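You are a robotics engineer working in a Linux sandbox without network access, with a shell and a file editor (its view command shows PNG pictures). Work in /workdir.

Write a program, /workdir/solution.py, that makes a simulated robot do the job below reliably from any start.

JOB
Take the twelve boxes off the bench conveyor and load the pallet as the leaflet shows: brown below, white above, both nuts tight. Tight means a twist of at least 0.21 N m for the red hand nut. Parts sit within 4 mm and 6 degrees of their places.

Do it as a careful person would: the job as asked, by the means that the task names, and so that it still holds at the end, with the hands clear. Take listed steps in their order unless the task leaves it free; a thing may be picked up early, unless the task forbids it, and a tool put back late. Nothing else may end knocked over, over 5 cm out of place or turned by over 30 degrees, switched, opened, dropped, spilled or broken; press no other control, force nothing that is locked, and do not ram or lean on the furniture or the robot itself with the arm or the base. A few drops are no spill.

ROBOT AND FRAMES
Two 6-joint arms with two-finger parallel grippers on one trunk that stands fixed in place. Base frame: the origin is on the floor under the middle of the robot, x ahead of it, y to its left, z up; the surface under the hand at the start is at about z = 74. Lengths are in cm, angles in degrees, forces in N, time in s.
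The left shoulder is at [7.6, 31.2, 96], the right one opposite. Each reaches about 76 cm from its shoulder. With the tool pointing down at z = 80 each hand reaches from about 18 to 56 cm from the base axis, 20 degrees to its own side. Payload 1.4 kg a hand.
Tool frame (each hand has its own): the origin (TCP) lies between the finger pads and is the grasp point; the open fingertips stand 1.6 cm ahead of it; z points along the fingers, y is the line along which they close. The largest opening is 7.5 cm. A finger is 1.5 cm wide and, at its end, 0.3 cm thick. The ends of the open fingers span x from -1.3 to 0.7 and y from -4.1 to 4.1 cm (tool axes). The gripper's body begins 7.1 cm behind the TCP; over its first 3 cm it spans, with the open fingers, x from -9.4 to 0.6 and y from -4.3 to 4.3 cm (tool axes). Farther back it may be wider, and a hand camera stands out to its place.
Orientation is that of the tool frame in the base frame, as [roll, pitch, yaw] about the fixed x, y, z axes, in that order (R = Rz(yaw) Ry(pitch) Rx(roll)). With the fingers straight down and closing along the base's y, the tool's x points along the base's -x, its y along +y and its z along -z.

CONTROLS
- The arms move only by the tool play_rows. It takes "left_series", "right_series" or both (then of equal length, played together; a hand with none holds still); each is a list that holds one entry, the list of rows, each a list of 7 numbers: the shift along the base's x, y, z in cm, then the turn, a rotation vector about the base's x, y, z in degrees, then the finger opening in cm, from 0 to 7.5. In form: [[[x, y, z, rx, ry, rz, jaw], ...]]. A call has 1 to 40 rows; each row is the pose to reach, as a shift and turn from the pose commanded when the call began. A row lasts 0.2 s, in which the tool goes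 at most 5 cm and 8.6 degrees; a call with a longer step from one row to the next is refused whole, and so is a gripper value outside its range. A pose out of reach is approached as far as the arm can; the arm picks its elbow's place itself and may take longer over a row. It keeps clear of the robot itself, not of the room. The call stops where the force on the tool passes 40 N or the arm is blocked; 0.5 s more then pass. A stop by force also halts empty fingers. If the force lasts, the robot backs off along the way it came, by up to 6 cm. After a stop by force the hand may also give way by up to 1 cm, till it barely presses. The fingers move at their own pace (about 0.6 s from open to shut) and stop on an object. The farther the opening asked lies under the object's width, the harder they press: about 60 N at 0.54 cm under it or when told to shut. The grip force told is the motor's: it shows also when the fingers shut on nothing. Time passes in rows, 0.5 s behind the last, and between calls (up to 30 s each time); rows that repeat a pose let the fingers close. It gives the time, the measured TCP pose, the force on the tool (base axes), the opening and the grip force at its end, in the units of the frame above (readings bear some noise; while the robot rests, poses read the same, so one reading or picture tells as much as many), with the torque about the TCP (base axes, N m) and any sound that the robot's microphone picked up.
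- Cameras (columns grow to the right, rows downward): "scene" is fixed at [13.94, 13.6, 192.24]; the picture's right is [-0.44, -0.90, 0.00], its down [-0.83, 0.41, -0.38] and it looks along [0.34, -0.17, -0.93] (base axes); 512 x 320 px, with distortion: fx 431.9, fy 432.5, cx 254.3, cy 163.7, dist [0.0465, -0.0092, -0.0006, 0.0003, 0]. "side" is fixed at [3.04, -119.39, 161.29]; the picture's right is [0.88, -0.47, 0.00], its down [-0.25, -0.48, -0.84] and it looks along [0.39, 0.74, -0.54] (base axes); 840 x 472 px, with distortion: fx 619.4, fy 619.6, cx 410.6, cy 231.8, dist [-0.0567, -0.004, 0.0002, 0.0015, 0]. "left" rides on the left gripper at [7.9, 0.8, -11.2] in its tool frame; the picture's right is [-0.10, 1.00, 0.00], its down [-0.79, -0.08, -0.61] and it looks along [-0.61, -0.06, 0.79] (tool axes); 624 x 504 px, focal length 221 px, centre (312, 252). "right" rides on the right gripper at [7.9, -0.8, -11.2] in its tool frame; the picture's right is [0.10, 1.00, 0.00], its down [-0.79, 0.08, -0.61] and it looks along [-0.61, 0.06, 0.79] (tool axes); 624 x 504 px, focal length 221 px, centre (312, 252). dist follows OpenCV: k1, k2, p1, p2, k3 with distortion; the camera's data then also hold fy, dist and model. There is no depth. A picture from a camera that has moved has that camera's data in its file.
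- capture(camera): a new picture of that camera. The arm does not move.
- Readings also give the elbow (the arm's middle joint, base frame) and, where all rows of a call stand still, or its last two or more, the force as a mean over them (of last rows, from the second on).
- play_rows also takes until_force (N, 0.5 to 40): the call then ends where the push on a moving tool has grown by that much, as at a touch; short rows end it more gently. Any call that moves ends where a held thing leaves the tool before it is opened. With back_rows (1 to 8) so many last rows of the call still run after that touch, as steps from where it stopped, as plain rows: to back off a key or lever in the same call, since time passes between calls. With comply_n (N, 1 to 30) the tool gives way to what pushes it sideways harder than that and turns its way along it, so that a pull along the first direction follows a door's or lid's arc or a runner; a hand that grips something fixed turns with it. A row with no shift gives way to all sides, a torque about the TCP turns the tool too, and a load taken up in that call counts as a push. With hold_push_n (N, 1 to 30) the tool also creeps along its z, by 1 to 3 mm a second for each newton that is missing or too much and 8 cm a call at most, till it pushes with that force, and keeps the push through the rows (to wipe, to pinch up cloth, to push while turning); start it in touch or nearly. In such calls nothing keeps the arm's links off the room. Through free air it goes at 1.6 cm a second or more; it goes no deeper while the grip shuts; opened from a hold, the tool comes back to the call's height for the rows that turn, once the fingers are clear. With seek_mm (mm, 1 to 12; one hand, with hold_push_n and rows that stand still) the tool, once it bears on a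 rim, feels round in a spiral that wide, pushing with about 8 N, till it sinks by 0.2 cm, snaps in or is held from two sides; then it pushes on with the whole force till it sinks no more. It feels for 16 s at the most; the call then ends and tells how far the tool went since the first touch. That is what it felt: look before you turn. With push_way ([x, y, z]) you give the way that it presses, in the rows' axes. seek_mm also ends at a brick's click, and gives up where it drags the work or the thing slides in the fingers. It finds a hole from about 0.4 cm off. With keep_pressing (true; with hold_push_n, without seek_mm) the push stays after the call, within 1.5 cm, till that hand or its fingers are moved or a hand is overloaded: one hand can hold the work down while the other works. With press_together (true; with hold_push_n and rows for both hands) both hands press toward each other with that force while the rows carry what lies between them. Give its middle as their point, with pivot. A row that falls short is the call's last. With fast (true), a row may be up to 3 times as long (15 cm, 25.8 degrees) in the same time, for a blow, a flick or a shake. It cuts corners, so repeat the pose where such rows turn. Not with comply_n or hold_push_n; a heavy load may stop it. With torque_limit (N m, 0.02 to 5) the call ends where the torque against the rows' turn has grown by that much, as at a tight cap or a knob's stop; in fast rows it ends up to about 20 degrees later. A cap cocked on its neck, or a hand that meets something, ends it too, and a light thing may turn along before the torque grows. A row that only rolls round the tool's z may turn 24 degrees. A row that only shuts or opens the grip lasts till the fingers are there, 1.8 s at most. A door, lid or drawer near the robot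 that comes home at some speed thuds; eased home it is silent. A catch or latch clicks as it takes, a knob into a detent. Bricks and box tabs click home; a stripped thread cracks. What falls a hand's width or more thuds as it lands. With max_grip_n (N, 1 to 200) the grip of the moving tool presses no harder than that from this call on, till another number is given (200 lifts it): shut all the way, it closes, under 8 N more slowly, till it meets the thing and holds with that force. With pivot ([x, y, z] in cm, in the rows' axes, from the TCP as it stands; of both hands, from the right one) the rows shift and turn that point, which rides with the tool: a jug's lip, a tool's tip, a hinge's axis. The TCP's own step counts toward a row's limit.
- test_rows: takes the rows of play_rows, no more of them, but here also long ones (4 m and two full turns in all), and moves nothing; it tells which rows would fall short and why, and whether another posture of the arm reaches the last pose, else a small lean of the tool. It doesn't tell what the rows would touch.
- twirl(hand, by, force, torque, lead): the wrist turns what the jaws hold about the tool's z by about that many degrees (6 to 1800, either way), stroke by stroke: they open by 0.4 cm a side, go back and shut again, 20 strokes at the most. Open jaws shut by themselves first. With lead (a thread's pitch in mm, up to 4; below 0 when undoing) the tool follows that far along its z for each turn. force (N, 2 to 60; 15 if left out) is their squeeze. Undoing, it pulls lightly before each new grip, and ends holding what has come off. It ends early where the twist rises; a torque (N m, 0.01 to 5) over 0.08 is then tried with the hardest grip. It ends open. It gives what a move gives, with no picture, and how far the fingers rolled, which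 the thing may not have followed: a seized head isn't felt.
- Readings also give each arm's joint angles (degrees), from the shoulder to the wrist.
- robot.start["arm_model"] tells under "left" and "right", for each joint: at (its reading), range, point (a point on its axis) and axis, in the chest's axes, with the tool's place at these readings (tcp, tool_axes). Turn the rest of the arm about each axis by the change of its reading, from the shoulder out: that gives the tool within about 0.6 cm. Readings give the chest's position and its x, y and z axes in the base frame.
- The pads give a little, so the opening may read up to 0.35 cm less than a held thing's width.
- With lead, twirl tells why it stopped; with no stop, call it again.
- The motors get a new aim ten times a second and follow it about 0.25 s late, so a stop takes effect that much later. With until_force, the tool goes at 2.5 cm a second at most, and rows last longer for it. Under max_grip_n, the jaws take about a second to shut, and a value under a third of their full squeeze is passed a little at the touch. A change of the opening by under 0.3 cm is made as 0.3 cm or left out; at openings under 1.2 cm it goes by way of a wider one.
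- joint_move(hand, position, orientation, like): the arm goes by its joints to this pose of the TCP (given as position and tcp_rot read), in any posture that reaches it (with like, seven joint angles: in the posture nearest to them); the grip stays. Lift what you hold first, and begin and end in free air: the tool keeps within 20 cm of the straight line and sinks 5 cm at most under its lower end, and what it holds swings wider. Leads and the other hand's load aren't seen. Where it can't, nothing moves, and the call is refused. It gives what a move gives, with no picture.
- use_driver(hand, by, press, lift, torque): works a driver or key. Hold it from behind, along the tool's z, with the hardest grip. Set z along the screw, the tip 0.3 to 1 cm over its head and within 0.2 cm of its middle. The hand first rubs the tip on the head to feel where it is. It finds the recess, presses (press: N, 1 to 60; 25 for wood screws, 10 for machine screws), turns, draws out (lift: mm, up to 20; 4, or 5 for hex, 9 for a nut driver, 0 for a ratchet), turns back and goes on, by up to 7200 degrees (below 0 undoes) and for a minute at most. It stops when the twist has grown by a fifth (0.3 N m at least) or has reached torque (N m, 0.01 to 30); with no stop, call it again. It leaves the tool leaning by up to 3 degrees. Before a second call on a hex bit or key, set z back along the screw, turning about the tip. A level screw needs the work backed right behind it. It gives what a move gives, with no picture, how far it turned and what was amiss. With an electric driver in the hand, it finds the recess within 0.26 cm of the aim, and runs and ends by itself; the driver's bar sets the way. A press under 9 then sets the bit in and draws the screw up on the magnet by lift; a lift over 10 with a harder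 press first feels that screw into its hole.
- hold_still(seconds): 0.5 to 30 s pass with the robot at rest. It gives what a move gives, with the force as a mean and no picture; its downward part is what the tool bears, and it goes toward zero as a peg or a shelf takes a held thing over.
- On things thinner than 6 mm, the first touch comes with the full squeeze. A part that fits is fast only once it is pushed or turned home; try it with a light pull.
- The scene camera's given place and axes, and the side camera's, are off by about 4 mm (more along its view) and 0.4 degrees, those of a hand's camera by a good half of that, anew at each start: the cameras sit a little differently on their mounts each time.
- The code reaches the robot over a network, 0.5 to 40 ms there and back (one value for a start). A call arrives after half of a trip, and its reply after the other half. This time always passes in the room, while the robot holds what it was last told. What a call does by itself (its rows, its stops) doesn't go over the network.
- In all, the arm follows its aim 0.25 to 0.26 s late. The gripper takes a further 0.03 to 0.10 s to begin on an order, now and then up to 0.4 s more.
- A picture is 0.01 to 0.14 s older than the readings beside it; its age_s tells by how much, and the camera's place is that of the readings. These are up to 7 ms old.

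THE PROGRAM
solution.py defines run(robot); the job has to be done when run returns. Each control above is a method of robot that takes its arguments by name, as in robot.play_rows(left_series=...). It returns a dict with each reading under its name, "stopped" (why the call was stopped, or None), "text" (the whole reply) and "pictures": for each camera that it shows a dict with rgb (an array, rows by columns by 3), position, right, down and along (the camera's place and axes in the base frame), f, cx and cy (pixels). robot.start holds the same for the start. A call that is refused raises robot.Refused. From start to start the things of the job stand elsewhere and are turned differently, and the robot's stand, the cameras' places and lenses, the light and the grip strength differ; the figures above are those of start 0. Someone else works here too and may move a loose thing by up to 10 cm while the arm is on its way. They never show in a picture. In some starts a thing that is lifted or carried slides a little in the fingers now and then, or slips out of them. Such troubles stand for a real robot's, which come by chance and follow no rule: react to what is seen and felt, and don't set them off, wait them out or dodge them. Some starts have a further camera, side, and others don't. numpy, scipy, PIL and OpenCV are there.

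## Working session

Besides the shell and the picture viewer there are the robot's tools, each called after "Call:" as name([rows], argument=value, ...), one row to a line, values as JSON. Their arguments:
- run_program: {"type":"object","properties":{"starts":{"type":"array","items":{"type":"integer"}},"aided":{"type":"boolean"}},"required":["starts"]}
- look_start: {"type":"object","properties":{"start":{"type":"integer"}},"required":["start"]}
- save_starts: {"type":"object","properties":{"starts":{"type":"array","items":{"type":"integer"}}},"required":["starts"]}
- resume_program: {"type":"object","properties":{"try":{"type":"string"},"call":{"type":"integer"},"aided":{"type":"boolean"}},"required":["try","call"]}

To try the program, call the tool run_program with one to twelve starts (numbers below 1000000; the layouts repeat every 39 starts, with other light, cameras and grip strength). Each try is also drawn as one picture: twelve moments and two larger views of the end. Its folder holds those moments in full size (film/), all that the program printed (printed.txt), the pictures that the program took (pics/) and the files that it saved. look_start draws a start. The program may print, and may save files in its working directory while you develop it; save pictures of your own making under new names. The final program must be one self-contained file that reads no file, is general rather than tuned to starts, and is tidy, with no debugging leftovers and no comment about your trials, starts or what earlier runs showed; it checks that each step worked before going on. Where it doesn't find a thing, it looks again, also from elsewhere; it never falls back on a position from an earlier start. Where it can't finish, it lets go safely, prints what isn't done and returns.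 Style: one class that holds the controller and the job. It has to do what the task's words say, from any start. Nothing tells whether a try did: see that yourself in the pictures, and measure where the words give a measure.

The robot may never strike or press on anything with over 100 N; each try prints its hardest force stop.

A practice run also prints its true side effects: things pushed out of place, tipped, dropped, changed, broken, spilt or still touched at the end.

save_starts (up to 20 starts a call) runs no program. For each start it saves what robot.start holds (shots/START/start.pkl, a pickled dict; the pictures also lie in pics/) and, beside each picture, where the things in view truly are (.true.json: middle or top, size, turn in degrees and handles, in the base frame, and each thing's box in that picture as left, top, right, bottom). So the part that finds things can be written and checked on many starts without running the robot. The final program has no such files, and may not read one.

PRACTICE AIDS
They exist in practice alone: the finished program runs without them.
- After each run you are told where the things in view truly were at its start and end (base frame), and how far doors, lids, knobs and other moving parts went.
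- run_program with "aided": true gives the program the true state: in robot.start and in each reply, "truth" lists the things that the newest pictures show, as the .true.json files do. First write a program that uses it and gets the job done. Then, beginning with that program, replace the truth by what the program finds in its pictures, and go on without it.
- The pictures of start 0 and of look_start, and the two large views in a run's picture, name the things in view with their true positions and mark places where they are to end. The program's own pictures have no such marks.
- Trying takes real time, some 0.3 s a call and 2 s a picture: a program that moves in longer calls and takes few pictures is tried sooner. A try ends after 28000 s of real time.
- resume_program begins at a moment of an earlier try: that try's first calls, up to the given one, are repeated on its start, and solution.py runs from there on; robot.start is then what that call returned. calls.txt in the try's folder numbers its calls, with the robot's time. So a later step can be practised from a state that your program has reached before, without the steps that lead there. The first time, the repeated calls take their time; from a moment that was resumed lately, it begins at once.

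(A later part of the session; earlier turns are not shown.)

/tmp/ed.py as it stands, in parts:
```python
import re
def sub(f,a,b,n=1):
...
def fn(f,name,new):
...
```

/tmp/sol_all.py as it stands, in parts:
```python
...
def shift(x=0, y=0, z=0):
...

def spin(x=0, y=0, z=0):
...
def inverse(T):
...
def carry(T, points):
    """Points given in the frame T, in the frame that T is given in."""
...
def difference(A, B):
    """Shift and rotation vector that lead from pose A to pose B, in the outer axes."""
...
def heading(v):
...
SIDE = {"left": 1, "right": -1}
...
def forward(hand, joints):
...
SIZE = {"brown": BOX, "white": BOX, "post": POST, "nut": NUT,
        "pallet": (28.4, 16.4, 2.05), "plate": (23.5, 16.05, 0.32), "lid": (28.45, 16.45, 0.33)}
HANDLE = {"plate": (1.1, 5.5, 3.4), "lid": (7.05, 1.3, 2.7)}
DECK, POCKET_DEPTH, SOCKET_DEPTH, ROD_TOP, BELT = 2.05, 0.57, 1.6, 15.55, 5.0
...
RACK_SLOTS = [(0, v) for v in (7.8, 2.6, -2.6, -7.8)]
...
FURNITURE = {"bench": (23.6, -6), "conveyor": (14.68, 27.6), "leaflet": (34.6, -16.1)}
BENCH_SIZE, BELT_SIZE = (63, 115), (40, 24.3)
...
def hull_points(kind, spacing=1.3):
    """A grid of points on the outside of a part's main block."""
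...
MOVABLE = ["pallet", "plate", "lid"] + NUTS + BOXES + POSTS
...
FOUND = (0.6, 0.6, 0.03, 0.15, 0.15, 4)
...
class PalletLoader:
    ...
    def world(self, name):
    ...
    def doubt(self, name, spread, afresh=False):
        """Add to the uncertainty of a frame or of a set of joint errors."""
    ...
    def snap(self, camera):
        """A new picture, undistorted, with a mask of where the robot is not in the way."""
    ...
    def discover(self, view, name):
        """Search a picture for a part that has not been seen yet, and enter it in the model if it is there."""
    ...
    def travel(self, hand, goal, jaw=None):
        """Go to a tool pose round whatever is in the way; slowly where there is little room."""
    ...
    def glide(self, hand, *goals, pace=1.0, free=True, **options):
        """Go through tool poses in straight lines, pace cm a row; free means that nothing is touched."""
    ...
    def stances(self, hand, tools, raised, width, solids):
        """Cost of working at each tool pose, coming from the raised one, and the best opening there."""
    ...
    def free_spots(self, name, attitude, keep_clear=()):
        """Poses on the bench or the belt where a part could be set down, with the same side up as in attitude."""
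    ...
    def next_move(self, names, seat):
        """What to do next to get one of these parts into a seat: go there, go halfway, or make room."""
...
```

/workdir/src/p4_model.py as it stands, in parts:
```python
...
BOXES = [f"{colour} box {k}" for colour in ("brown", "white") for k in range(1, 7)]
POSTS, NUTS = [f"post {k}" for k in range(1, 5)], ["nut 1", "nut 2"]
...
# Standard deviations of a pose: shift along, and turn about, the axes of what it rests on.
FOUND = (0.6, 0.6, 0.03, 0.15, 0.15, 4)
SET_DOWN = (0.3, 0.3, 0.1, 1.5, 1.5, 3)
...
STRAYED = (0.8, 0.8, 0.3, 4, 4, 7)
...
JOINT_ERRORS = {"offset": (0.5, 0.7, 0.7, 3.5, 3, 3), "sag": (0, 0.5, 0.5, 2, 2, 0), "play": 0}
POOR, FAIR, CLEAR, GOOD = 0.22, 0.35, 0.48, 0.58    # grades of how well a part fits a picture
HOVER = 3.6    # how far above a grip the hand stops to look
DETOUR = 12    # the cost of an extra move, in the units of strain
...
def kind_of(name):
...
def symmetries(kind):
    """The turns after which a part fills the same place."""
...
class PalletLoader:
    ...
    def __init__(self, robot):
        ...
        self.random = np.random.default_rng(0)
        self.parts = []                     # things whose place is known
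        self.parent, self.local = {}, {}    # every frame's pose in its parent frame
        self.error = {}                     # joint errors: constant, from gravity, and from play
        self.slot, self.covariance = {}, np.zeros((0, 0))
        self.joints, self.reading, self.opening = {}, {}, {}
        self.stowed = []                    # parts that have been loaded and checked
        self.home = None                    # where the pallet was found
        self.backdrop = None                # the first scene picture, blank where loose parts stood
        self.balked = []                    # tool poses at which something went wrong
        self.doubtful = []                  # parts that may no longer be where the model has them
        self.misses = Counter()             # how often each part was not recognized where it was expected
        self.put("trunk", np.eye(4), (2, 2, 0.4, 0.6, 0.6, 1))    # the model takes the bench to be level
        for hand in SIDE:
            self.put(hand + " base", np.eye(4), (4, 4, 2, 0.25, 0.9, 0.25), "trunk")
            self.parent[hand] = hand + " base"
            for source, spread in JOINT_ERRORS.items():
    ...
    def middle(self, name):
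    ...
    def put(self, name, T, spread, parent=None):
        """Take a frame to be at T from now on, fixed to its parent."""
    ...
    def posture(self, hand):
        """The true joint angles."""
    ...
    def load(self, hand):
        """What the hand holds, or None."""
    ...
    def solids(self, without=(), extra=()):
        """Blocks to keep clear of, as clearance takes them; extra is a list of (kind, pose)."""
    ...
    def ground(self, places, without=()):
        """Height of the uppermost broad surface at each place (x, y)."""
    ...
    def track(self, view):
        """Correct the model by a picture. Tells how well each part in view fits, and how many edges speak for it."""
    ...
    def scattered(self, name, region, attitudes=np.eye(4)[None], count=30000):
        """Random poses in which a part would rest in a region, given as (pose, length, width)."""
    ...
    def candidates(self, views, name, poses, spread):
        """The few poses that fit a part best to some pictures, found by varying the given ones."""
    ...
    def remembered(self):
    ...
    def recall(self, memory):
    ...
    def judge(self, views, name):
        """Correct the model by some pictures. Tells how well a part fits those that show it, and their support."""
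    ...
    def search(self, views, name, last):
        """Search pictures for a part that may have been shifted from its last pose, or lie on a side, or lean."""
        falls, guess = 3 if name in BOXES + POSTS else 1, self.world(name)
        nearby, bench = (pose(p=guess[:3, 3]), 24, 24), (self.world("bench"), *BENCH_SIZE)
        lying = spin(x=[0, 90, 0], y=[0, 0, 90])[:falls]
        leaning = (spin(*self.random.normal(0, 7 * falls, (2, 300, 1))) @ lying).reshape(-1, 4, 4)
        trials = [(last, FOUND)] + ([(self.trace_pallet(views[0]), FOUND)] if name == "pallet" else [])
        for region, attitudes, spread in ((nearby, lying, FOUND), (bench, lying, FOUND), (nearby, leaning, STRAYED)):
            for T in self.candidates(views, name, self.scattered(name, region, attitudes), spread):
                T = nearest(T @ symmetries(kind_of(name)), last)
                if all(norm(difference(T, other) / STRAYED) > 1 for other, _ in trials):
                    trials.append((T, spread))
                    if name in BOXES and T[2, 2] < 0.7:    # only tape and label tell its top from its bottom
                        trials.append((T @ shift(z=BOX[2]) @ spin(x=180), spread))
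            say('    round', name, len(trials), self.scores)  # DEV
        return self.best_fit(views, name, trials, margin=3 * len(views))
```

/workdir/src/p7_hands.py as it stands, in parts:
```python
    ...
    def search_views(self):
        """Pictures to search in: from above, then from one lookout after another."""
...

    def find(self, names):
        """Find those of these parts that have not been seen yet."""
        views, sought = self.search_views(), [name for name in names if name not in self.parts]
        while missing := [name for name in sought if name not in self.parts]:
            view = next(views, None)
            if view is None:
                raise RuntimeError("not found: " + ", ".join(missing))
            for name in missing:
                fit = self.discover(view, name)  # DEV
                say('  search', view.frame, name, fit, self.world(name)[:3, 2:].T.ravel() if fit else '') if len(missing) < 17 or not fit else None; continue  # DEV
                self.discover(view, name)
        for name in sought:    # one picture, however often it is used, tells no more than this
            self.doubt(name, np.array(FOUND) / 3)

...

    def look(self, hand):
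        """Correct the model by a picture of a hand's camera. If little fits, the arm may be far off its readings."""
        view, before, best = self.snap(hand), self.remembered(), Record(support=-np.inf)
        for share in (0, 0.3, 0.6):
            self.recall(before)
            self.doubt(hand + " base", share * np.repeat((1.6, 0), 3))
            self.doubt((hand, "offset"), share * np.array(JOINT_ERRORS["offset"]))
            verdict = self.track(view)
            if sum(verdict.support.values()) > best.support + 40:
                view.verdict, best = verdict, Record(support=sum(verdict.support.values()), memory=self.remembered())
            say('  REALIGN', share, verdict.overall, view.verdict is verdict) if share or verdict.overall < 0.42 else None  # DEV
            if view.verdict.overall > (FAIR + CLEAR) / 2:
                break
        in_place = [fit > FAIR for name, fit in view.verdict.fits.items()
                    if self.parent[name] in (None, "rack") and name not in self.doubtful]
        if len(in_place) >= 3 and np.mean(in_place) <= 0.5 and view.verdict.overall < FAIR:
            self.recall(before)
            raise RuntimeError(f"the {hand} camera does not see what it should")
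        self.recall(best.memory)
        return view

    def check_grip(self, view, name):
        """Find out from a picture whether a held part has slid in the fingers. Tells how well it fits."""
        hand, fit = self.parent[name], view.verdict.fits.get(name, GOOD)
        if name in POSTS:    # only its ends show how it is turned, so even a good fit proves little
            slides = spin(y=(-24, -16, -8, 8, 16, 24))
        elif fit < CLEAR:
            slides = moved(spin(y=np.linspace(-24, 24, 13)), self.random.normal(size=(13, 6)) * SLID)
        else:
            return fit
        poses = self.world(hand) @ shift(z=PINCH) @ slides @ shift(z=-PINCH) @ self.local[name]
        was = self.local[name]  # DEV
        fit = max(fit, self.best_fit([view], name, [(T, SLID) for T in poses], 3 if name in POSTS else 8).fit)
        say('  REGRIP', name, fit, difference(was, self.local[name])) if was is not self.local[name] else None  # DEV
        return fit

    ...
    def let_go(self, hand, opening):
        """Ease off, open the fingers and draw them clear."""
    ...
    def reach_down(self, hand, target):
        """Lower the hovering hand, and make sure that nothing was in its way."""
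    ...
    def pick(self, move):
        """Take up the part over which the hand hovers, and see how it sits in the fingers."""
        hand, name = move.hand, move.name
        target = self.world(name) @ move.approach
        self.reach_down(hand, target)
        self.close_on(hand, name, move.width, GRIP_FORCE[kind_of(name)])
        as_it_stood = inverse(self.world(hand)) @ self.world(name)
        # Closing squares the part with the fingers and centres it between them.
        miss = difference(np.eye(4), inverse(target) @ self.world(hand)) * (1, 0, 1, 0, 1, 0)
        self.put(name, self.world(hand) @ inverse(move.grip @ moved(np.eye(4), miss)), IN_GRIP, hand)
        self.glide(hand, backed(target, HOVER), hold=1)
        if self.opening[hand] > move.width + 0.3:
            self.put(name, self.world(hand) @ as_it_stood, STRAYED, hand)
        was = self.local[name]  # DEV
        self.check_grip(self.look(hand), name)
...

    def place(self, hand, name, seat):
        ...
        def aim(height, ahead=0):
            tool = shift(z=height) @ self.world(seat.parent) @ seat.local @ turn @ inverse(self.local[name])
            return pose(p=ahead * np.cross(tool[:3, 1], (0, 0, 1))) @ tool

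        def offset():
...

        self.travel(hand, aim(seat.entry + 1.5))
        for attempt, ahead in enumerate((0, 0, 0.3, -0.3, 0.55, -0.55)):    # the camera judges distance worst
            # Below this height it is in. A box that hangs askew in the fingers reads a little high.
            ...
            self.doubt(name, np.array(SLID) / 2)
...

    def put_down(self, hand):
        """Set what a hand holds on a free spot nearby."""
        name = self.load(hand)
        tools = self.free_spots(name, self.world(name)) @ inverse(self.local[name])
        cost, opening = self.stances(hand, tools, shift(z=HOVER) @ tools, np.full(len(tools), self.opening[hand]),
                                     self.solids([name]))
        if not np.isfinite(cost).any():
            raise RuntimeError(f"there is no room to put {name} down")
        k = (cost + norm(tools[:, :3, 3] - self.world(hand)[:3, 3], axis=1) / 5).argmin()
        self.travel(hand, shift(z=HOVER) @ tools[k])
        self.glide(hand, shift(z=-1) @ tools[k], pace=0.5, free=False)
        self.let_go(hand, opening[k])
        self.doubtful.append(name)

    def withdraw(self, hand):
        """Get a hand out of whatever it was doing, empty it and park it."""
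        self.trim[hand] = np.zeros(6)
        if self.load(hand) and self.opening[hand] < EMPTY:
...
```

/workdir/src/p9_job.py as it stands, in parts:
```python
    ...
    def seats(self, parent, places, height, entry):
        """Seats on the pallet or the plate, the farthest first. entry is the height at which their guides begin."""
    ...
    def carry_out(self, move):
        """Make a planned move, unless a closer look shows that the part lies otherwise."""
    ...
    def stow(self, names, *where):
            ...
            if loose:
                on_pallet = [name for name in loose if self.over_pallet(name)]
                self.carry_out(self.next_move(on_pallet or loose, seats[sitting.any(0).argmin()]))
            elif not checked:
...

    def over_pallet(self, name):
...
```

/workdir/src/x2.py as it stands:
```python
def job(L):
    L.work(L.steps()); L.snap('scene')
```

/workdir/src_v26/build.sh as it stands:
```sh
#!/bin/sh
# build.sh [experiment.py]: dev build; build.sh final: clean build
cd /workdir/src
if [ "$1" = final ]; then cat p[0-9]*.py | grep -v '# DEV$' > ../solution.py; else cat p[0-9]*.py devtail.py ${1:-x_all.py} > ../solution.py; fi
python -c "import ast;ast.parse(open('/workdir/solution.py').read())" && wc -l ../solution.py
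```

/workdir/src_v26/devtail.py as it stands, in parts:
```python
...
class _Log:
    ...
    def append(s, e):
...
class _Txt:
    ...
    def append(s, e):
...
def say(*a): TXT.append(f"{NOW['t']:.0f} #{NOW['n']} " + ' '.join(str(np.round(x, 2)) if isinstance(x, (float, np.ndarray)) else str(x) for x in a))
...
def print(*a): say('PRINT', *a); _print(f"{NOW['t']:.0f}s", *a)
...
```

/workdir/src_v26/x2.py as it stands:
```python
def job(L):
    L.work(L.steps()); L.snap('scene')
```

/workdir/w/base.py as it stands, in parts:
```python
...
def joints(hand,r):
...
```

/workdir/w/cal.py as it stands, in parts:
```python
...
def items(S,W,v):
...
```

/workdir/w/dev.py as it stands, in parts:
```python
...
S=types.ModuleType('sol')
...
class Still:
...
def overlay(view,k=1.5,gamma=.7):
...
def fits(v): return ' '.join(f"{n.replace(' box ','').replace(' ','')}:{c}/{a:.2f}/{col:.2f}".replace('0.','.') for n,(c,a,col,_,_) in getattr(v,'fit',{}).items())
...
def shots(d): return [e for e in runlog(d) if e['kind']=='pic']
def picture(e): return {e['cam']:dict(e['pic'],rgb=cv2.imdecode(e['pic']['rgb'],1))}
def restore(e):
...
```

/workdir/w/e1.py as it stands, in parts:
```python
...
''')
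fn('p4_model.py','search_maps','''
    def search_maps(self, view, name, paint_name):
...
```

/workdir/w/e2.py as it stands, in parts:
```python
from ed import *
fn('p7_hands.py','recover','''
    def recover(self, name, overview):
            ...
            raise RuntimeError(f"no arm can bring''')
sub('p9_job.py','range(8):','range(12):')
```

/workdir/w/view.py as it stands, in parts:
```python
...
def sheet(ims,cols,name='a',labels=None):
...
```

```bash
cd /workdir/w; cat > t62.py <<'E'
from dev import *
S.say=lambda *a:0
d=sys.argv[1];sh=shots(d);e=sh[0];L=restore(e);v=L.snap('scene')
def show(t): print(t,*[L.world(n)[:2,2]*57.3 for n in ('rack','conveyor','trunk')],'z',L.world('rack')[2,3].round(2),L.world('conveyor')[2,3].round(2),'cam',difference(C,L.world('scene camera')),{k:round(float(x[1]),2) for k,x in v.fit.items() if k in('rack','conveyor','post 1')})
C=L.world('scene camera')
L.discover(v,'rack');show('rack');L.doubt('rack',np.array(FOUND)/3)
L.robot=Still(dict(pictures=picture(sh[1])));v=L.snap('scene')
for n in MOVABLE[:17]: L.discover(v,n);show(n)
sheet([overlay(v,2.4)],1)
E
python t62.py 027_start25
```

```text
rack [-0.09 -1.01] [-0.08 -1.02] [-0.23  0.56] z 73.85 74.36 cam [-0.65  1.56  0.69 -0.77 -0.34 -0.05] {'rack': 0.73, 'post 1': 0.77, 'conveyor': 0.47}
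pallet [-0.04 -1.05] [-0.03 -1.07] [-0.17  0.63] z 73.85 74.37 cam [-0.56  1.7   0.82 -0.85 -0.23 -0.13] {'rack': 0.71, 'post 1': 0.77, 'conveyor': 0.47}
plate [ 0.   -1.14] [ 0.02 -1.18] [-0.18  0.4 ] z 73.85 74.39 cam [-0.61  1.38  0.35 -0.56 -0.27 -0.18] {'rack': 0.72, 'post 1': 0.77, 'conveyor': 0.47}
lid [ 0.06 -1.25] [ 0.08 -1.3 ] [-0.15  0.17] z 73.84 74.42 cam [-0.44  0.78 -0.01 -0.26 -0.25 -0.11] {'rack': 0.72, 'post 1': 0.77, 'conveyor': 0.47}
nut 1 [ 0.1  -1.33] [ 0.13 -1.39] [-0.14  0.07] z 73.84 74.45 cam [-0.38  0.48 -0.16 -0.13 -0.24 -0.06] {'rack': 0.71, 'post 1': 0.77, 'conveyor': 0.47}
nut 2 [ 0.14 -1.4 ] [ 0.17 -1.47] [-0.13  0.01] z 73.84 74.47 cam [-0.34  0.29 -0.23 -0.06 -0.23 -0.01] {'rack': 0.7, 'post 1': 0.77, 'conveyor': 0.46}
brown box 1 [ 0.18 -1.46] [ 0.21 -1.55] [-0.12 -0.03] z 73.84 74.49 cam [-0.3   0.2  -0.26 -0.01 -0.21 -0.03] {'rack': 0.7, 'post 1': 0.77, 'conveyor': 0.47}
brown box 2 [ 0.21 -1.52] [ 0.24 -1.62] [-0.1  -0.05] z 73.83 74.5 cam [-0.25  0.13 -0.27  0.03 -0.18 -0.03] {'rack': 0.7, 'post 1': 0.77, 'conveyor': 0.5}
brown box 3 [ 0.24 -1.57] [ 0.27 -1.68] [-0.09 -0.07] z 73.83 74.52 cam [-0.22  0.08 -0.28  0.06 -0.16 -0.05] {'rack': 0.7, 'post 1': 0.77, 'conveyor': 0.52}
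brown box 4 [ 0.27 -1.63] [ 0.31 -1.74] [-0.08 -0.08] z 73.83 74.53 cam [-0.18  0.03 -0.28  0.09 -0.14 -0.06] {'rack': 0.7, 'post 1': 0.77, 'conveyor': 0.57}
brown box 5 [ 0.3  -1.68] [ 0.33 -1.81] [-0.07 -0.1 ] z 73.83 74.55 cam [-0.15 -0.01 -0.28  0.11 -0.13 -0.08] {'rack': 0.7, 'post 1': 0.77, 'conveyor': 0.59}
brown box 6 [ 0.32 -1.73] [ 0.36 -1.87] [-0.06 -0.11] z 73.82 74.57 cam [-0.12 -0.05 -0.28  0.14 -0.11 -0.09] {'rack': 0.71, 'post 1': 0.77, 'conveyor': 0.59}
white box 1 [ 0.34 -1.78] [ 0.38 -1.92] [-0.05 -0.12] z 73.82 74.58 cam [-0.11 -0.1  -0.28  0.16 -0.1  -0.09] {'rack': 0.71, 'post 1': 0.77, 'conveyor': 0.61}
white box 2 [ 0.37 -1.82] [ 0.42 -1.98] [-0.04 -0.14] z 73.82 74.59 cam [-0.06 -0.19 -0.27  0.17 -0.08 -0.06] {'rack': 0.71, 'post 1': 0.77, 'conveyor': 0.64}
white box 3 [ 0.4  -1.87] [ 0.45 -2.03] [-0.03 -0.14] z 73.82 74.6 cam [-0.01 -0.24 -0.27  0.19 -0.07 -0.04] {'rack': 0.71, 'post 1': 0.77, 'conveyor': 0.66}
white box 4 [ 0.43 -1.91] [ 0.48 -2.08] [-0.02 -0.15] z 73.82 74.61 cam [ 0.04 -0.3  -0.26  0.2  -0.05 -0.  ] {'rack': 0.74, 'post 1': 0.77, 'conveyor': 0.66}
white box 5 [ 0.46 -1.95] [ 0.52 -2.13] [-0.01 -0.16] z 73.81 74.62 cam [ 0.09 -0.34 -0.25  0.22 -0.03  0.02] {'rack': 0.74, 'post 1': 0.77, 'conveyor': 0.69}
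white box 6 [ 0.49 -1.98] [ 0.54 -2.17] [ 0.   -0.17] z 73.81 74.63 cam [ 0.13 -0.37 -0.25  0.23 -0.01  0.04] {'rack': 0.74, 'post 1': 0.77, 'conveyor': 0.71}
```

View /workdir/w/a.png

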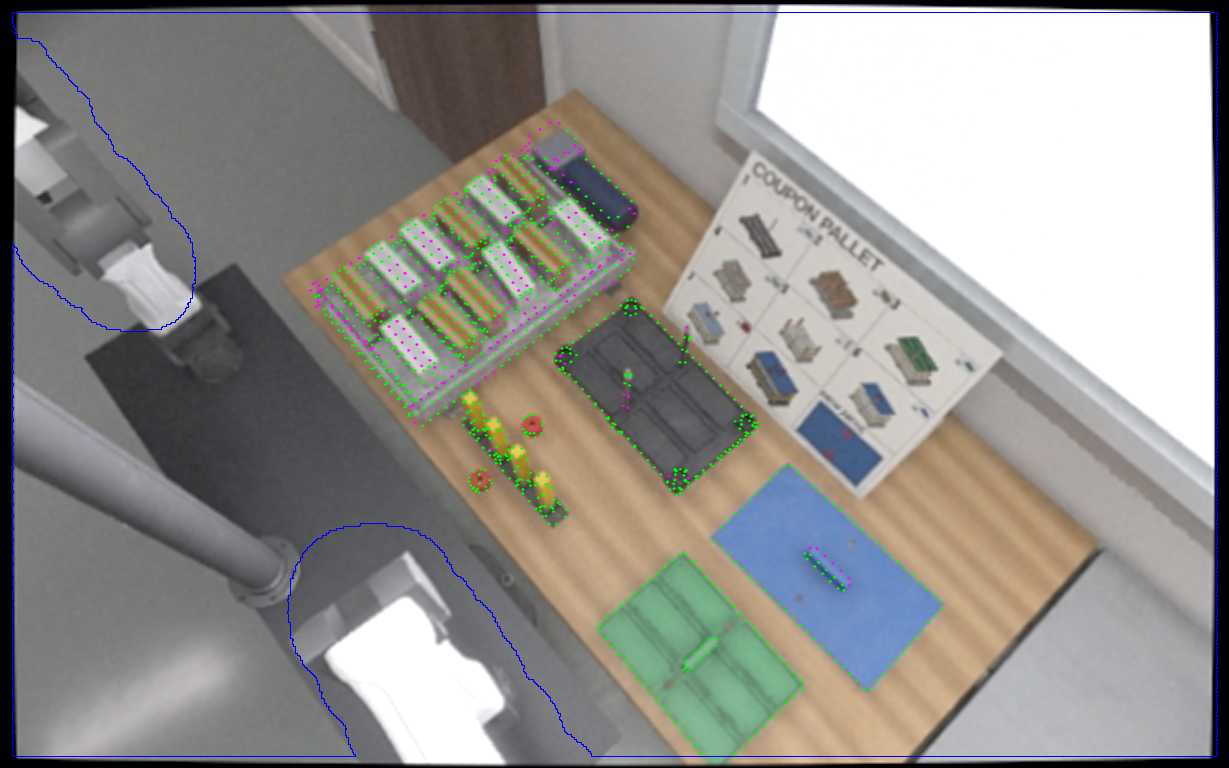

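```bash
cd /workdir/w; cat > e3.py <<'E'
from ed import *
sub('p4_model.py','FOUND = (0.6, 0.6, 0.03, 0.15, 0.15, 4)','FOUND = (0.6, 0.6, 0.01, 0.02, 0.02, 4)')
fn('p4_model.py','best_fit','''
    def enter(self, name, T, spread):
        """Put a part where it is thought to be. With the rack come its posts and the furniture."""
        stays = name in self.parts and (self.parent[name] in SIDE or norm(difference(self.world(name), T)[:3]) < 1)
        self.put(name, T, spread, self.parent[name] if stays else None)
        if name in BOXES + POSTS and self.parent[name] not in SIDE:
            self.doubt(name, (0, 0, 0.08, 1, 1, 0))    # it may sit on a rail, or lean in a socket
        if name == "rack":
            for fixture, place in FURNITURE.items():
                self.put(fixture, T @ shift(*place), (0.2, 0.2, 0.01, 0.02, 0.02, 0.2), name)
            for post, slot in zip(POSTS, RACK_SLOTS):
                self.put(post, T @ shift(*slot, 0.45), (0.04, 0.04, 0.04, 0.5, 0.5, 2), name)

    def best_fit(self, views, name, trials, margin=0):
        """Enter a part where it fits some pictures best: as it is, or else by one of the trials (pose, spread)."""
        before = self.remembered()
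        best = self.judge(views, name) if name in self.parts else Record(fit=0, fits=[], support=-np.inf)
        best.support, best.memory = best.support + margin, before
        for trial in trials:
            self.recall(before)
            self.enter(name, *trial)
            outcome = self.judge(views, name)
            self.tried = getattr(self, 'tried', [])[-30:] + [(self.world(name), outcome.fits, outcome.support)]  # DEV
            if outcome.fit > FAIR and outcome.support > best.support:
                best = outcome
                if best.fit >= GOOD and views[-1].far:
                    break
        self.recall(best.memory)
        return best
''')
fn('p4_model.py','discover','''
    def discover(self, view, names):
        """Search a picture for parts that have not been seen yet, and enter those that it shows."""
        before = self.remembered()
        for name in names:
            if name == "rack":
                region = shift(40), 70, 140
            else:
                region = (self.world("conveyor"), *BELT_SIZE) if name in BOXES else (self.world("bench"), *BENCH_SIZE)
            poses = self.candidates([view], name, self.scattered(name, region), FOUND)
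            self.best_fit([view], name, [(T @ spin(z=180 * (T[0, 0] < 0)), FOUND) for T in poses])
        found = {name: self.world(name) for name in names if name in self.parts}
        self.recall(before)    # the picture is to count only once
        for name, T in found.items():
            height = self.ground(T[None, :2, 3], MOVABLE)[0]
            self.enter(name, shift(*T[:2, 3], height) @ spin(z=heading(T[:3, 0])), FOUND)
        self.track(view)
''')
fn('p7_hands.py','find','''
    def find(self, names):
        """Find those of these parts that have not been seen yet."""
        views = self.search_views()
        while missing := [name for name in names if name not in self.parts]:
            view = next(views, None)
            say('  seek', missing) if 1 < len(missing) < 17 else None  # DEV
            if view is None:
                raise RuntimeError("not found: " + ", ".join(missing))
            self.discover(view, missing)
''')
fn('p7_hands.py','look','''
    def look(self, hand):
        """Correct the model by a picture of a hand's camera. If little fits, the arm may be far off its readings."""
        view, before, best = self.snap(hand), self.remembered(), Record(support=-np.inf)
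        for share in (0, 0.3, 0.6):
            self.recall(before)
            self.doubt(hand + " base", share * np.repeat((1.6, 0), 3))
            self.doubt((hand, "offset"), share * np.array(JOINT_ERRORS["offset"]))
            verdict = self.track(view)
            support = sum(sorted((+verdict.support).values())[:-1])    # one part alone may just have been moved
            if support > 1.5 * best.support + 10:
                view.verdict, best = verdict, Record(support=support, memory=self.remembered())
            say('  REALIGN', share, verdict.overall, support, view.verdict is verdict) if share or verdict.overall < 0.42 else None  # DEV
            if view.verdict.overall > (FAIR + CLEAR) / 2:
                break
        in_place = [fit > FAIR for name, fit in view.verdict.fits.items()
                    if self.parent[name] in (None, "rack") and name not in self.doubtful]
        if len(in_place) >= 3 and np.mean(in_place) < 0.5 and view.verdict.overall < FAIR:
            self.recall(before)
            raise RuntimeError(f"the {hand} camera does not see what it should")
        self.recall(best.memory)
        return view
''')
sub('p7_hands.py','tool = shift(z=height) @ self.world(seat.parent) @ seat.local','tool = self.world(seat.parent) @ shift(z=height) @ seat.local')
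sub('p4_model.py','''        for region, attitudes, spread in ((nearby, lying, FOUND), (bench, lying, FOUND), (nearby, leaning, STRAYED)):
''','''        rounds = [(nearby, lying, FOUND), (bench, lying, FOUND)] + [(nearby, leaning, STRAYED)] * (name != "pallet")
        for region, attitudes, spread in rounds:
''')
E
python e3.py; cat > t63.py <<'E'
# replay the survey of runs with the present code; compare with truth after a rigid fit
from dev import *
S.say=lambda *a:print('   ',*[np.round(x,2) if isinstance(x,float) else x for x in a])
def sync(L,e):
    M=restore(e);L.robot=M.robot
    for h in SIDE:
        if norm(L.joints[h]-M.joints[h])>.5:
            slot=L.slot[h,'play'];L.error[h,'play']=.8*L.error[h,'play'];L.covariance[slot]*=.8;L.covariance[:,slot]*=.8;L.doubt((h,'play'),(0.09,0.05,0.05,0.15,0.15,0.15))
        L.joints[h],L.opening[h]=M.joints[h],M.opening[h];L.local[h]=forward(h,L.posture(h))
def resid(L,tr):
    A=[];B=[]
    for n in BOXES+['pallet','plate','post 1']:
        if n in L.parts:
            c=[t['centre'] for t in tr if n.split()[0] in t['name']];m=L.middle(n)+(0,0,dict(pallet=6.75,plate=1.6).get(n,0))
            if c: A.append(m);B.append(min(c,key=lambda c:norm(c-m)))
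    A,B=np.array(A),np.array(B);a,b=A[:,:2]-A[:,:2].mean(0),B[:,:2]-B[:,:2].mean(0);a=a@[1,1j];b=b@[1,1j];r=(b*a.conj()).sum();e=np.abs(a*r/abs(r)-b)
    return f"n{len(A)} xy {e.mean():.2f}/{e.max():.2f} z {np.abs(A-B)[:,2].mean():.2f}/{np.abs(A-B)[:,2].max():.2f} off {(A-B).mean(0)[:2]}"
if __name__=='__main__':
  for d in sys.argv[1:]:
    sh=shots(d);L=restore(sh[0]);L.discover(L.snap('scene'),['rack']);sync(L,sh[1]);L.discover(L.snap('scene'),MOVABLE[:17]);a=resid(L,sh[1]['truth']);o=[]
    for e in sh[2:6]: sync(L,e);o.append(L.look(e['cam']).verdict.overall)
    print(d[4:],a,'|',np.array(o),resid(L,sh[1]['truth']),'| old',resid(restore(sh[6]),sh[1]['truth'])[4:28],L.world('rack')[:2,2]*57)
E
python t63.py 027_start25 027_start27 026_start3 026_start51 026_start17 026_start7 026_start2 026_start14 026_start29
```

```text
start25 n15 xy 0.14/0.26 z 0.01/0.10 off [-0.45 -0.8 ] | [0.65 0.62 0.62 0.63] n15 xy 0.07/0.16 z 0.05/0.10 off [-0.39 -0.72] | old xy 0.36/0.59 z 0.47/0.89 [ 0.   -0.01]
start27 n15 xy 0.07/0.17 z 0.03/0.20 off [-0.47 -0.9 ] | [0.63 0.6  0.64 0.67] n15 xy 0.08/0.20 z 0.06/0.15 off [-0.39 -0.87] | old xy 0.09/0.22 z 0.25/0.59 [ 0. -0.]
start3 n15 xy 0.09/0.13 z 0.01/0.10 off [ 0.04 -0.76] | [0.65 0.65 0.66 0.64] n15 xy 0.06/0.13 z 0.04/0.09 off [ 0.08 -0.68] | old xy 0.11/0.17 z 0.42/0.69 [0. 0.]
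start51 n15 xy 0.08/0.14 z 0.01/0.10 off [ 0.08 -0.43] | [0.63 0.65 0.65 0.65] n15 xy 0.06/0.17 z 0.04/0.11 off [ 0.16 -0.42] | old xy 0.08/0.19 z 0.26/0.51 [0. 0.]
start17 n15 xy 0.08/0.19 z 0.01/0.10 off [-1.2   0.72] | [0.59 0.6  0.6  0.56] n15 xy 0.11/0.48 z 0.04/0.11 off [-1.19  0.7 ] | old xy 0.12/0.51 z 0.35/0.49 [ 0. -0.]
      REALIGN 0 0.16 14.206581 True
      REALIGN 0.3 0.65 377.76846 True
start7 n15 xy 0.08/0.14 z 0.01/0.10 off [ 0.56 -0.73] | [0.59 0.65 0.67 0.66] n15 xy 0.08/0.15 z 0.04/0.10 off [ 0.58 -0.71] | old xy 0.13/0.46 z 0.19/0.48 [ 0.01 -0.  ]
start2 n15 xy 0.07/0.13 z 0.01/0.10 off [-0.04  0.  ] | [0.6  0.62 0.64 0.66] n15 xy 0.07/0.12 z 0.04/0.10 off [-0.   -0.01] | old xy 0.09/0.37 z 0.20/0.48 [ 0.   -0.01]
start14 n15 xy 0.06/0.19 z 0.03/0.20 off [ 0.08 -1.38] | [0.64 0.64 0.63 0.58] n15 xy 0.07/0.15 z 0.04/0.10 off [ 0.15 -1.36] | old xy 0.10/0.26 z 0.24/0.48 [0. 0.]
start29 n15 xy 0.09/0.28 z 0.01/0.10 off [-0.46 -0.16] | [0.65 0.63 0.63 0.52] n15 xy 0.09/0.23 z 0.04/0.09 off [-0.47 -0.14] | old xy 0.10/0.31 z 0.19/0.63 [-0.  0.]
```

```bash
cd /workdir/w; cat > e4.py <<'E'
from ed import *
sub('p9_job.py','''                on_pallet = [name for name in loose if self.over_pallet(name)]
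                self.carry_out(self.next_move(on_pallet or loose, seats[sitting.any(0).argmin()]))''','''                urgent = [name for name in loose if self.astray(name)]
                self.carry_out(self.next_move(urgent or loose, seats[sitting.any(0).argmin()]))''')
fn('p9_job.py','over_pallet','''
    def astray(self, name):
        """Whether a part lies on the pallet or on the bench, where loading others would wall it in."""
        points = carry(inverse(self.world("pallet")) @ self.world(name), hull_points(kind_of(name)))
        on_pallet = (np.abs(points[:, :2]) < np.array(SIZE["pallet"][:2]) / 2).all(1).any()
        return on_pallet or points[:, 2].mean() < BELT + 0.5
''')
sub('p7_hands.py','''        target = self.world(name) @ move.approach
        self.reach_down(hand, target)''','''        self.taken_from = self.world(name)
        target = self.taken_from @ move.approach
        self.reach_down(hand, target)''')
fn('p7_hands.py','put_down','''
    def put_down(self, hand):
        """Set what a hand holds on a free spot nearby, or back where it was taken from."""
        name = self.load(hand)
        back = self.taken_from @ symmetries(kind_of(name))
        tools = np.vstack([back, self.free_spots(name, self.world(name))]) @ inverse(self.local[name])
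        cost, opening = self.stances(hand, tools, shift(z=HOVER) @ tools, np.full(len(tools), self.opening[hand]),
                                     self.solids([name]))
        cost[:len(back)] += 0 if kind_of(name) in HANDLE else DETOUR
        if not np.isfinite(cost).any():
            raise RuntimeError(f"there is no room to put {name} down")
        k = (cost + norm(tools[:, :3, 3] - self.world(hand)[:3, 3], axis=1) / 5).argmin()
        self.travel(hand, shift(z=HOVER) @ tools[k])
        self.glide(hand, shift(z=-1) @ tools[k], pace=0.5, free=False)
        self.let_go(hand, opening[k])
        self.doubtful.append(name)
''')
sub('p4_model.py','''        self.backdrop = None ''','''        self.taken_from = None              # where the last part was picked up
        self.backdrop = None ''')
E
python e4.py; ./lg 026_start7 2000 170 | grep -E "#2(6[0-9]|7[0-9]|8[0-9]) " | cut -c1-150; ./lg 026_start3 2000 170 | grep -E "#(7[0-9]|38[5-9]|39[0-4]) " | cut -c1-150
```

```text
453 #260 settled [-.03 .19 1.22 .02 -.2 -.1]
455 #261 down [.26 -.07 .51 -1.09 -.67 -.31]
458 #262 wiggled [.1 -.01 .51 -.94 -.45 -.3]
459 #264 look {'w1': [84, .66], 'pallet': [663, .42]} bad []
459 #264 hover [-.18 .22 .99 -.55 -.09 .05] slid [-.03 .01 -.04 -.07 -.58 -.02]
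460 #265 settled [.01 -.68 1.57 -.87 -1.21 .1]
462 #266 down [.15 -.69 1.12 -1.09 -1.24 .11]
465 #267 wiggled [.18 -.8 1.01 -2.07 -.69 -.03]
466 #269 look {'w1': [84, .68], 'pallet': [555, .4]} bad []
466 #269 hover [-.17 -.09 1.28 -1.24 -.2 -.23] slid [-.04 .01 -.02 .03 -.58 -.06]
467 #270 settled [.28 .5 1.07 -.39 -1.16 -.2]
469 #271 down [.15 .29 .51 -.86 -.46 .06]
472 #272 wiggled [.05 -.1 .57 -1.48 -.37 -.35]
473 #273 PRINT Trouble: w1 does not go in
477 #276 PRINT Trouble: there is no room to put w1 down
495 #285 MOVE left w3 [46.38 35.32] -> plate [6.17 .] cost 19.37 grip [-3.06 . 4.15] [.83 . -.56] pitch .0 open 5.8
500 #287 look {'w3': [115, .55]} bad ['w1', 'w5']
502 #288 at grip [-.09 -.01 -.08 -.06 .17 .03]
116 #71 MOVE left b5 [43.86 15.21] -> pallet [-6.17 5.61] cost 23.43 grip [-.33 . 5.23] [.41 . -.91] pitch .0 open 4.9
116 #71 RSS 196
127 #73 REALIGN 0 .34 True
127 #73 REALIGN .3 .34 False
127 #73 REALIGN .6 .68 True
127 #73 look {'b5': [132, .49]} bad ['b6', 'w5']
131 #74 at grip [.03 -.05 -.03 -.17 -.01 -.14]
132 #75 closed 3.58 29.0
133 #77 lifted 3.58 in hand [-.05 .07 .04 .41 -.24 .2] trim [.01 -.18 -.32 .03 -.11 -.03]
133 #77 PRINT Trouble: b5 cannot be placed as it is held
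700 #386 look {'w4': [182, .64]} bad ['plate']
700 #386 sits True [.13 -.08 -.02 -.31 -.11 .08]
700 #386 MOVE left w2 [69.48 15.43] -> plate [6.17 -5.61] cost 33.58 grip [1.71 . 5.11] [-.64 . -.77] pitch 32.0 open 6.97
703 #388 look {'w2': [185, .57]} bad ['plate']
705 #389 at grip [-.04 .15 .15 -.09 -.09 .15]
709 #392 closed 3.81 27.2
710 #394 REGRIP w2 .41 [1.32 .01 -.79 .69 17.64 -1.3]
710 #394 lifted 3.74 in hand [1.04 -. -.58 1.52 16.31 -2.59] trim [-.03 -.76 -.37 -.77 -.3 .09]
710 #394 PRINT Trouble: w2 cannot be placed as it is held
```

```bash
cd /workdir/w; ./lg 026_start7 2000 170 | grep -E "#2(3[0-9]|4[0-9]|5[0-9]) " | grep -E "MOVE|place|down|wigg|lifted" | cut -c1-150; python t60.py 026_start7 238 290 "white box 1" white | cut -c1-100;  ./lg 026_start51 2000 170 | grep -E "#2(1[5-9]|2[0-9]|3[0-9]|4[0-9]|5[0-9]) " | grep -E "MOVE|place|down|wigg|lifted" | cut -c1-150
```

```text
408 #233 MOVE left w1 [57.12 9.44] -> plate [6.17 .] cost 12.83 grip [-1.86 . 4.95] [.83 . -.56] pitch .0 open 5.8
427 #241 lifted 3.58 in hand [-.24 .05 -.11 .16 -1.74 .79] trim [-.08 -.5 -.07 -.35 -.03 -.1]
427 #241 place 4.13 [. . . . . 180.] 4.88
432 #245 down [.06 -.31 .21 -1.11 -.25 -.36]
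436 #246 wiggled [-.04 -.34 .34 -.69 -.35 -.28]
440 #250 down [.05 -.13 .44 -.73 -.31 .05]
443 #251 wiggled [.12 -.14 .38 -1.34 -.29 .12]
447 #255 down [.31 -.59 .94 -.86 -1.28 -.18]
450 #256 wiggled [.5 -.65 .93 -1.23 -1.49 -.33]
241 model [ 4.42 26.13] -172.4 true [ 4.3 26.1  2.6] 8.0 tilt 1 pallet tilt [ 0.68 -0.39] 0 z 73.76
243 model [0.68 6.26] -179.6 true [0.5 6.4 4.5] 1.0 tilt 2 pallet tilt [ 0.69 -0.39] 0 z 73.76
248 model [0.43 6.01] -180.4 true [0.3 6.1 4. ] 1.0 tilt 2 pallet tilt [ 0.69 -0.39] 0 z 73.76
253 model [0.61 6.23] -179.7 true [0.5 6.3 3.3] 1.0 tilt 3 pallet tilt [ 0.69 -0.39] 0 z 73.76
258 model [0.61 6.02] -179.9 true [0.4 6.1 3.8] 1.0 tilt 3 pallet tilt [ 0.69 -0.4 ] 0 z 73.75
264 model [0.54 6.29] -179.8 true [0.4 6.3 3.5] 1.0 tilt 3 pallet tilt [ 0.69 -0.4 ] 0 z 73.75
269 model [0.56 6.02] -180.1 true [0.4 6.1 3.8] 1.0 tilt 3 pallet tilt [ 0.69 -0.4 ] 0 z 73.75
287 model [19.35 51.87] -99.4 true [19.2 51.9 -5.1] 81.0 tilt 0 pallet tilt [ 0.69 -0.4 ] 0 z 73.75
404 #219 MOVE left w3 [51.03 14.99] -> plate [-6.17 5.61] cost 7.02 grip [.66 . 4.15] [-.83 . -.56] pitch .0 open 5.8
423 #227 lifted 3.58 in hand [.02 -. -.21 -.02 -1.12 .03] trim [-.03 -.19 -.28 .04 -.06 .14]
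423 #227 place .84 [. . . . . 180.] 5.78
430 #231 down [.14 -.15 .32 -.63 -.58 -.16]
433 #232 wiggled [.31 -.15 .32 -.91 -.8 -.22]
438 #236 down [.23 -.05 .35 -.81 -.67 -.04]
441 #237 wiggled [.22 -.41 .41 -.98 -.88 -.21]
446 #241 down [.12 -.47 .65 -.75 -.56 -.31]
449 #242 wiggled [.13 -.57 .48 -.74 -.58 -.1]
454 #246 down [.45 -.09 .84 -.88 -1.21 -.07]
457 #247 wiggled [.68 .02 .78 -1.34 -1.64 -.36]
461 #251 down [.15 -.85 .82 -1.8 -.42 -.41]
464 #252 wiggled [.25 -.92 .88 -1.99 -.45 -.53]
469 #257 down [.04 .33 .6 -.51 -.27 -.13]
473 #258 wiggled [.05 .17 .57 -.87 -.58 -.2]
```

```bash
cd /workdir/w; python - <<'E'
from ed import *
sub('p7_hands.py','(0, 0, 0.3, -0.3, 0.55, -0.55)','(0, 0, 0.3, -0.3, 0, 0.55, -0.55)')
E
cd ../src; ./build.sh x2.py
```

```text
1970 ../solution.py
```

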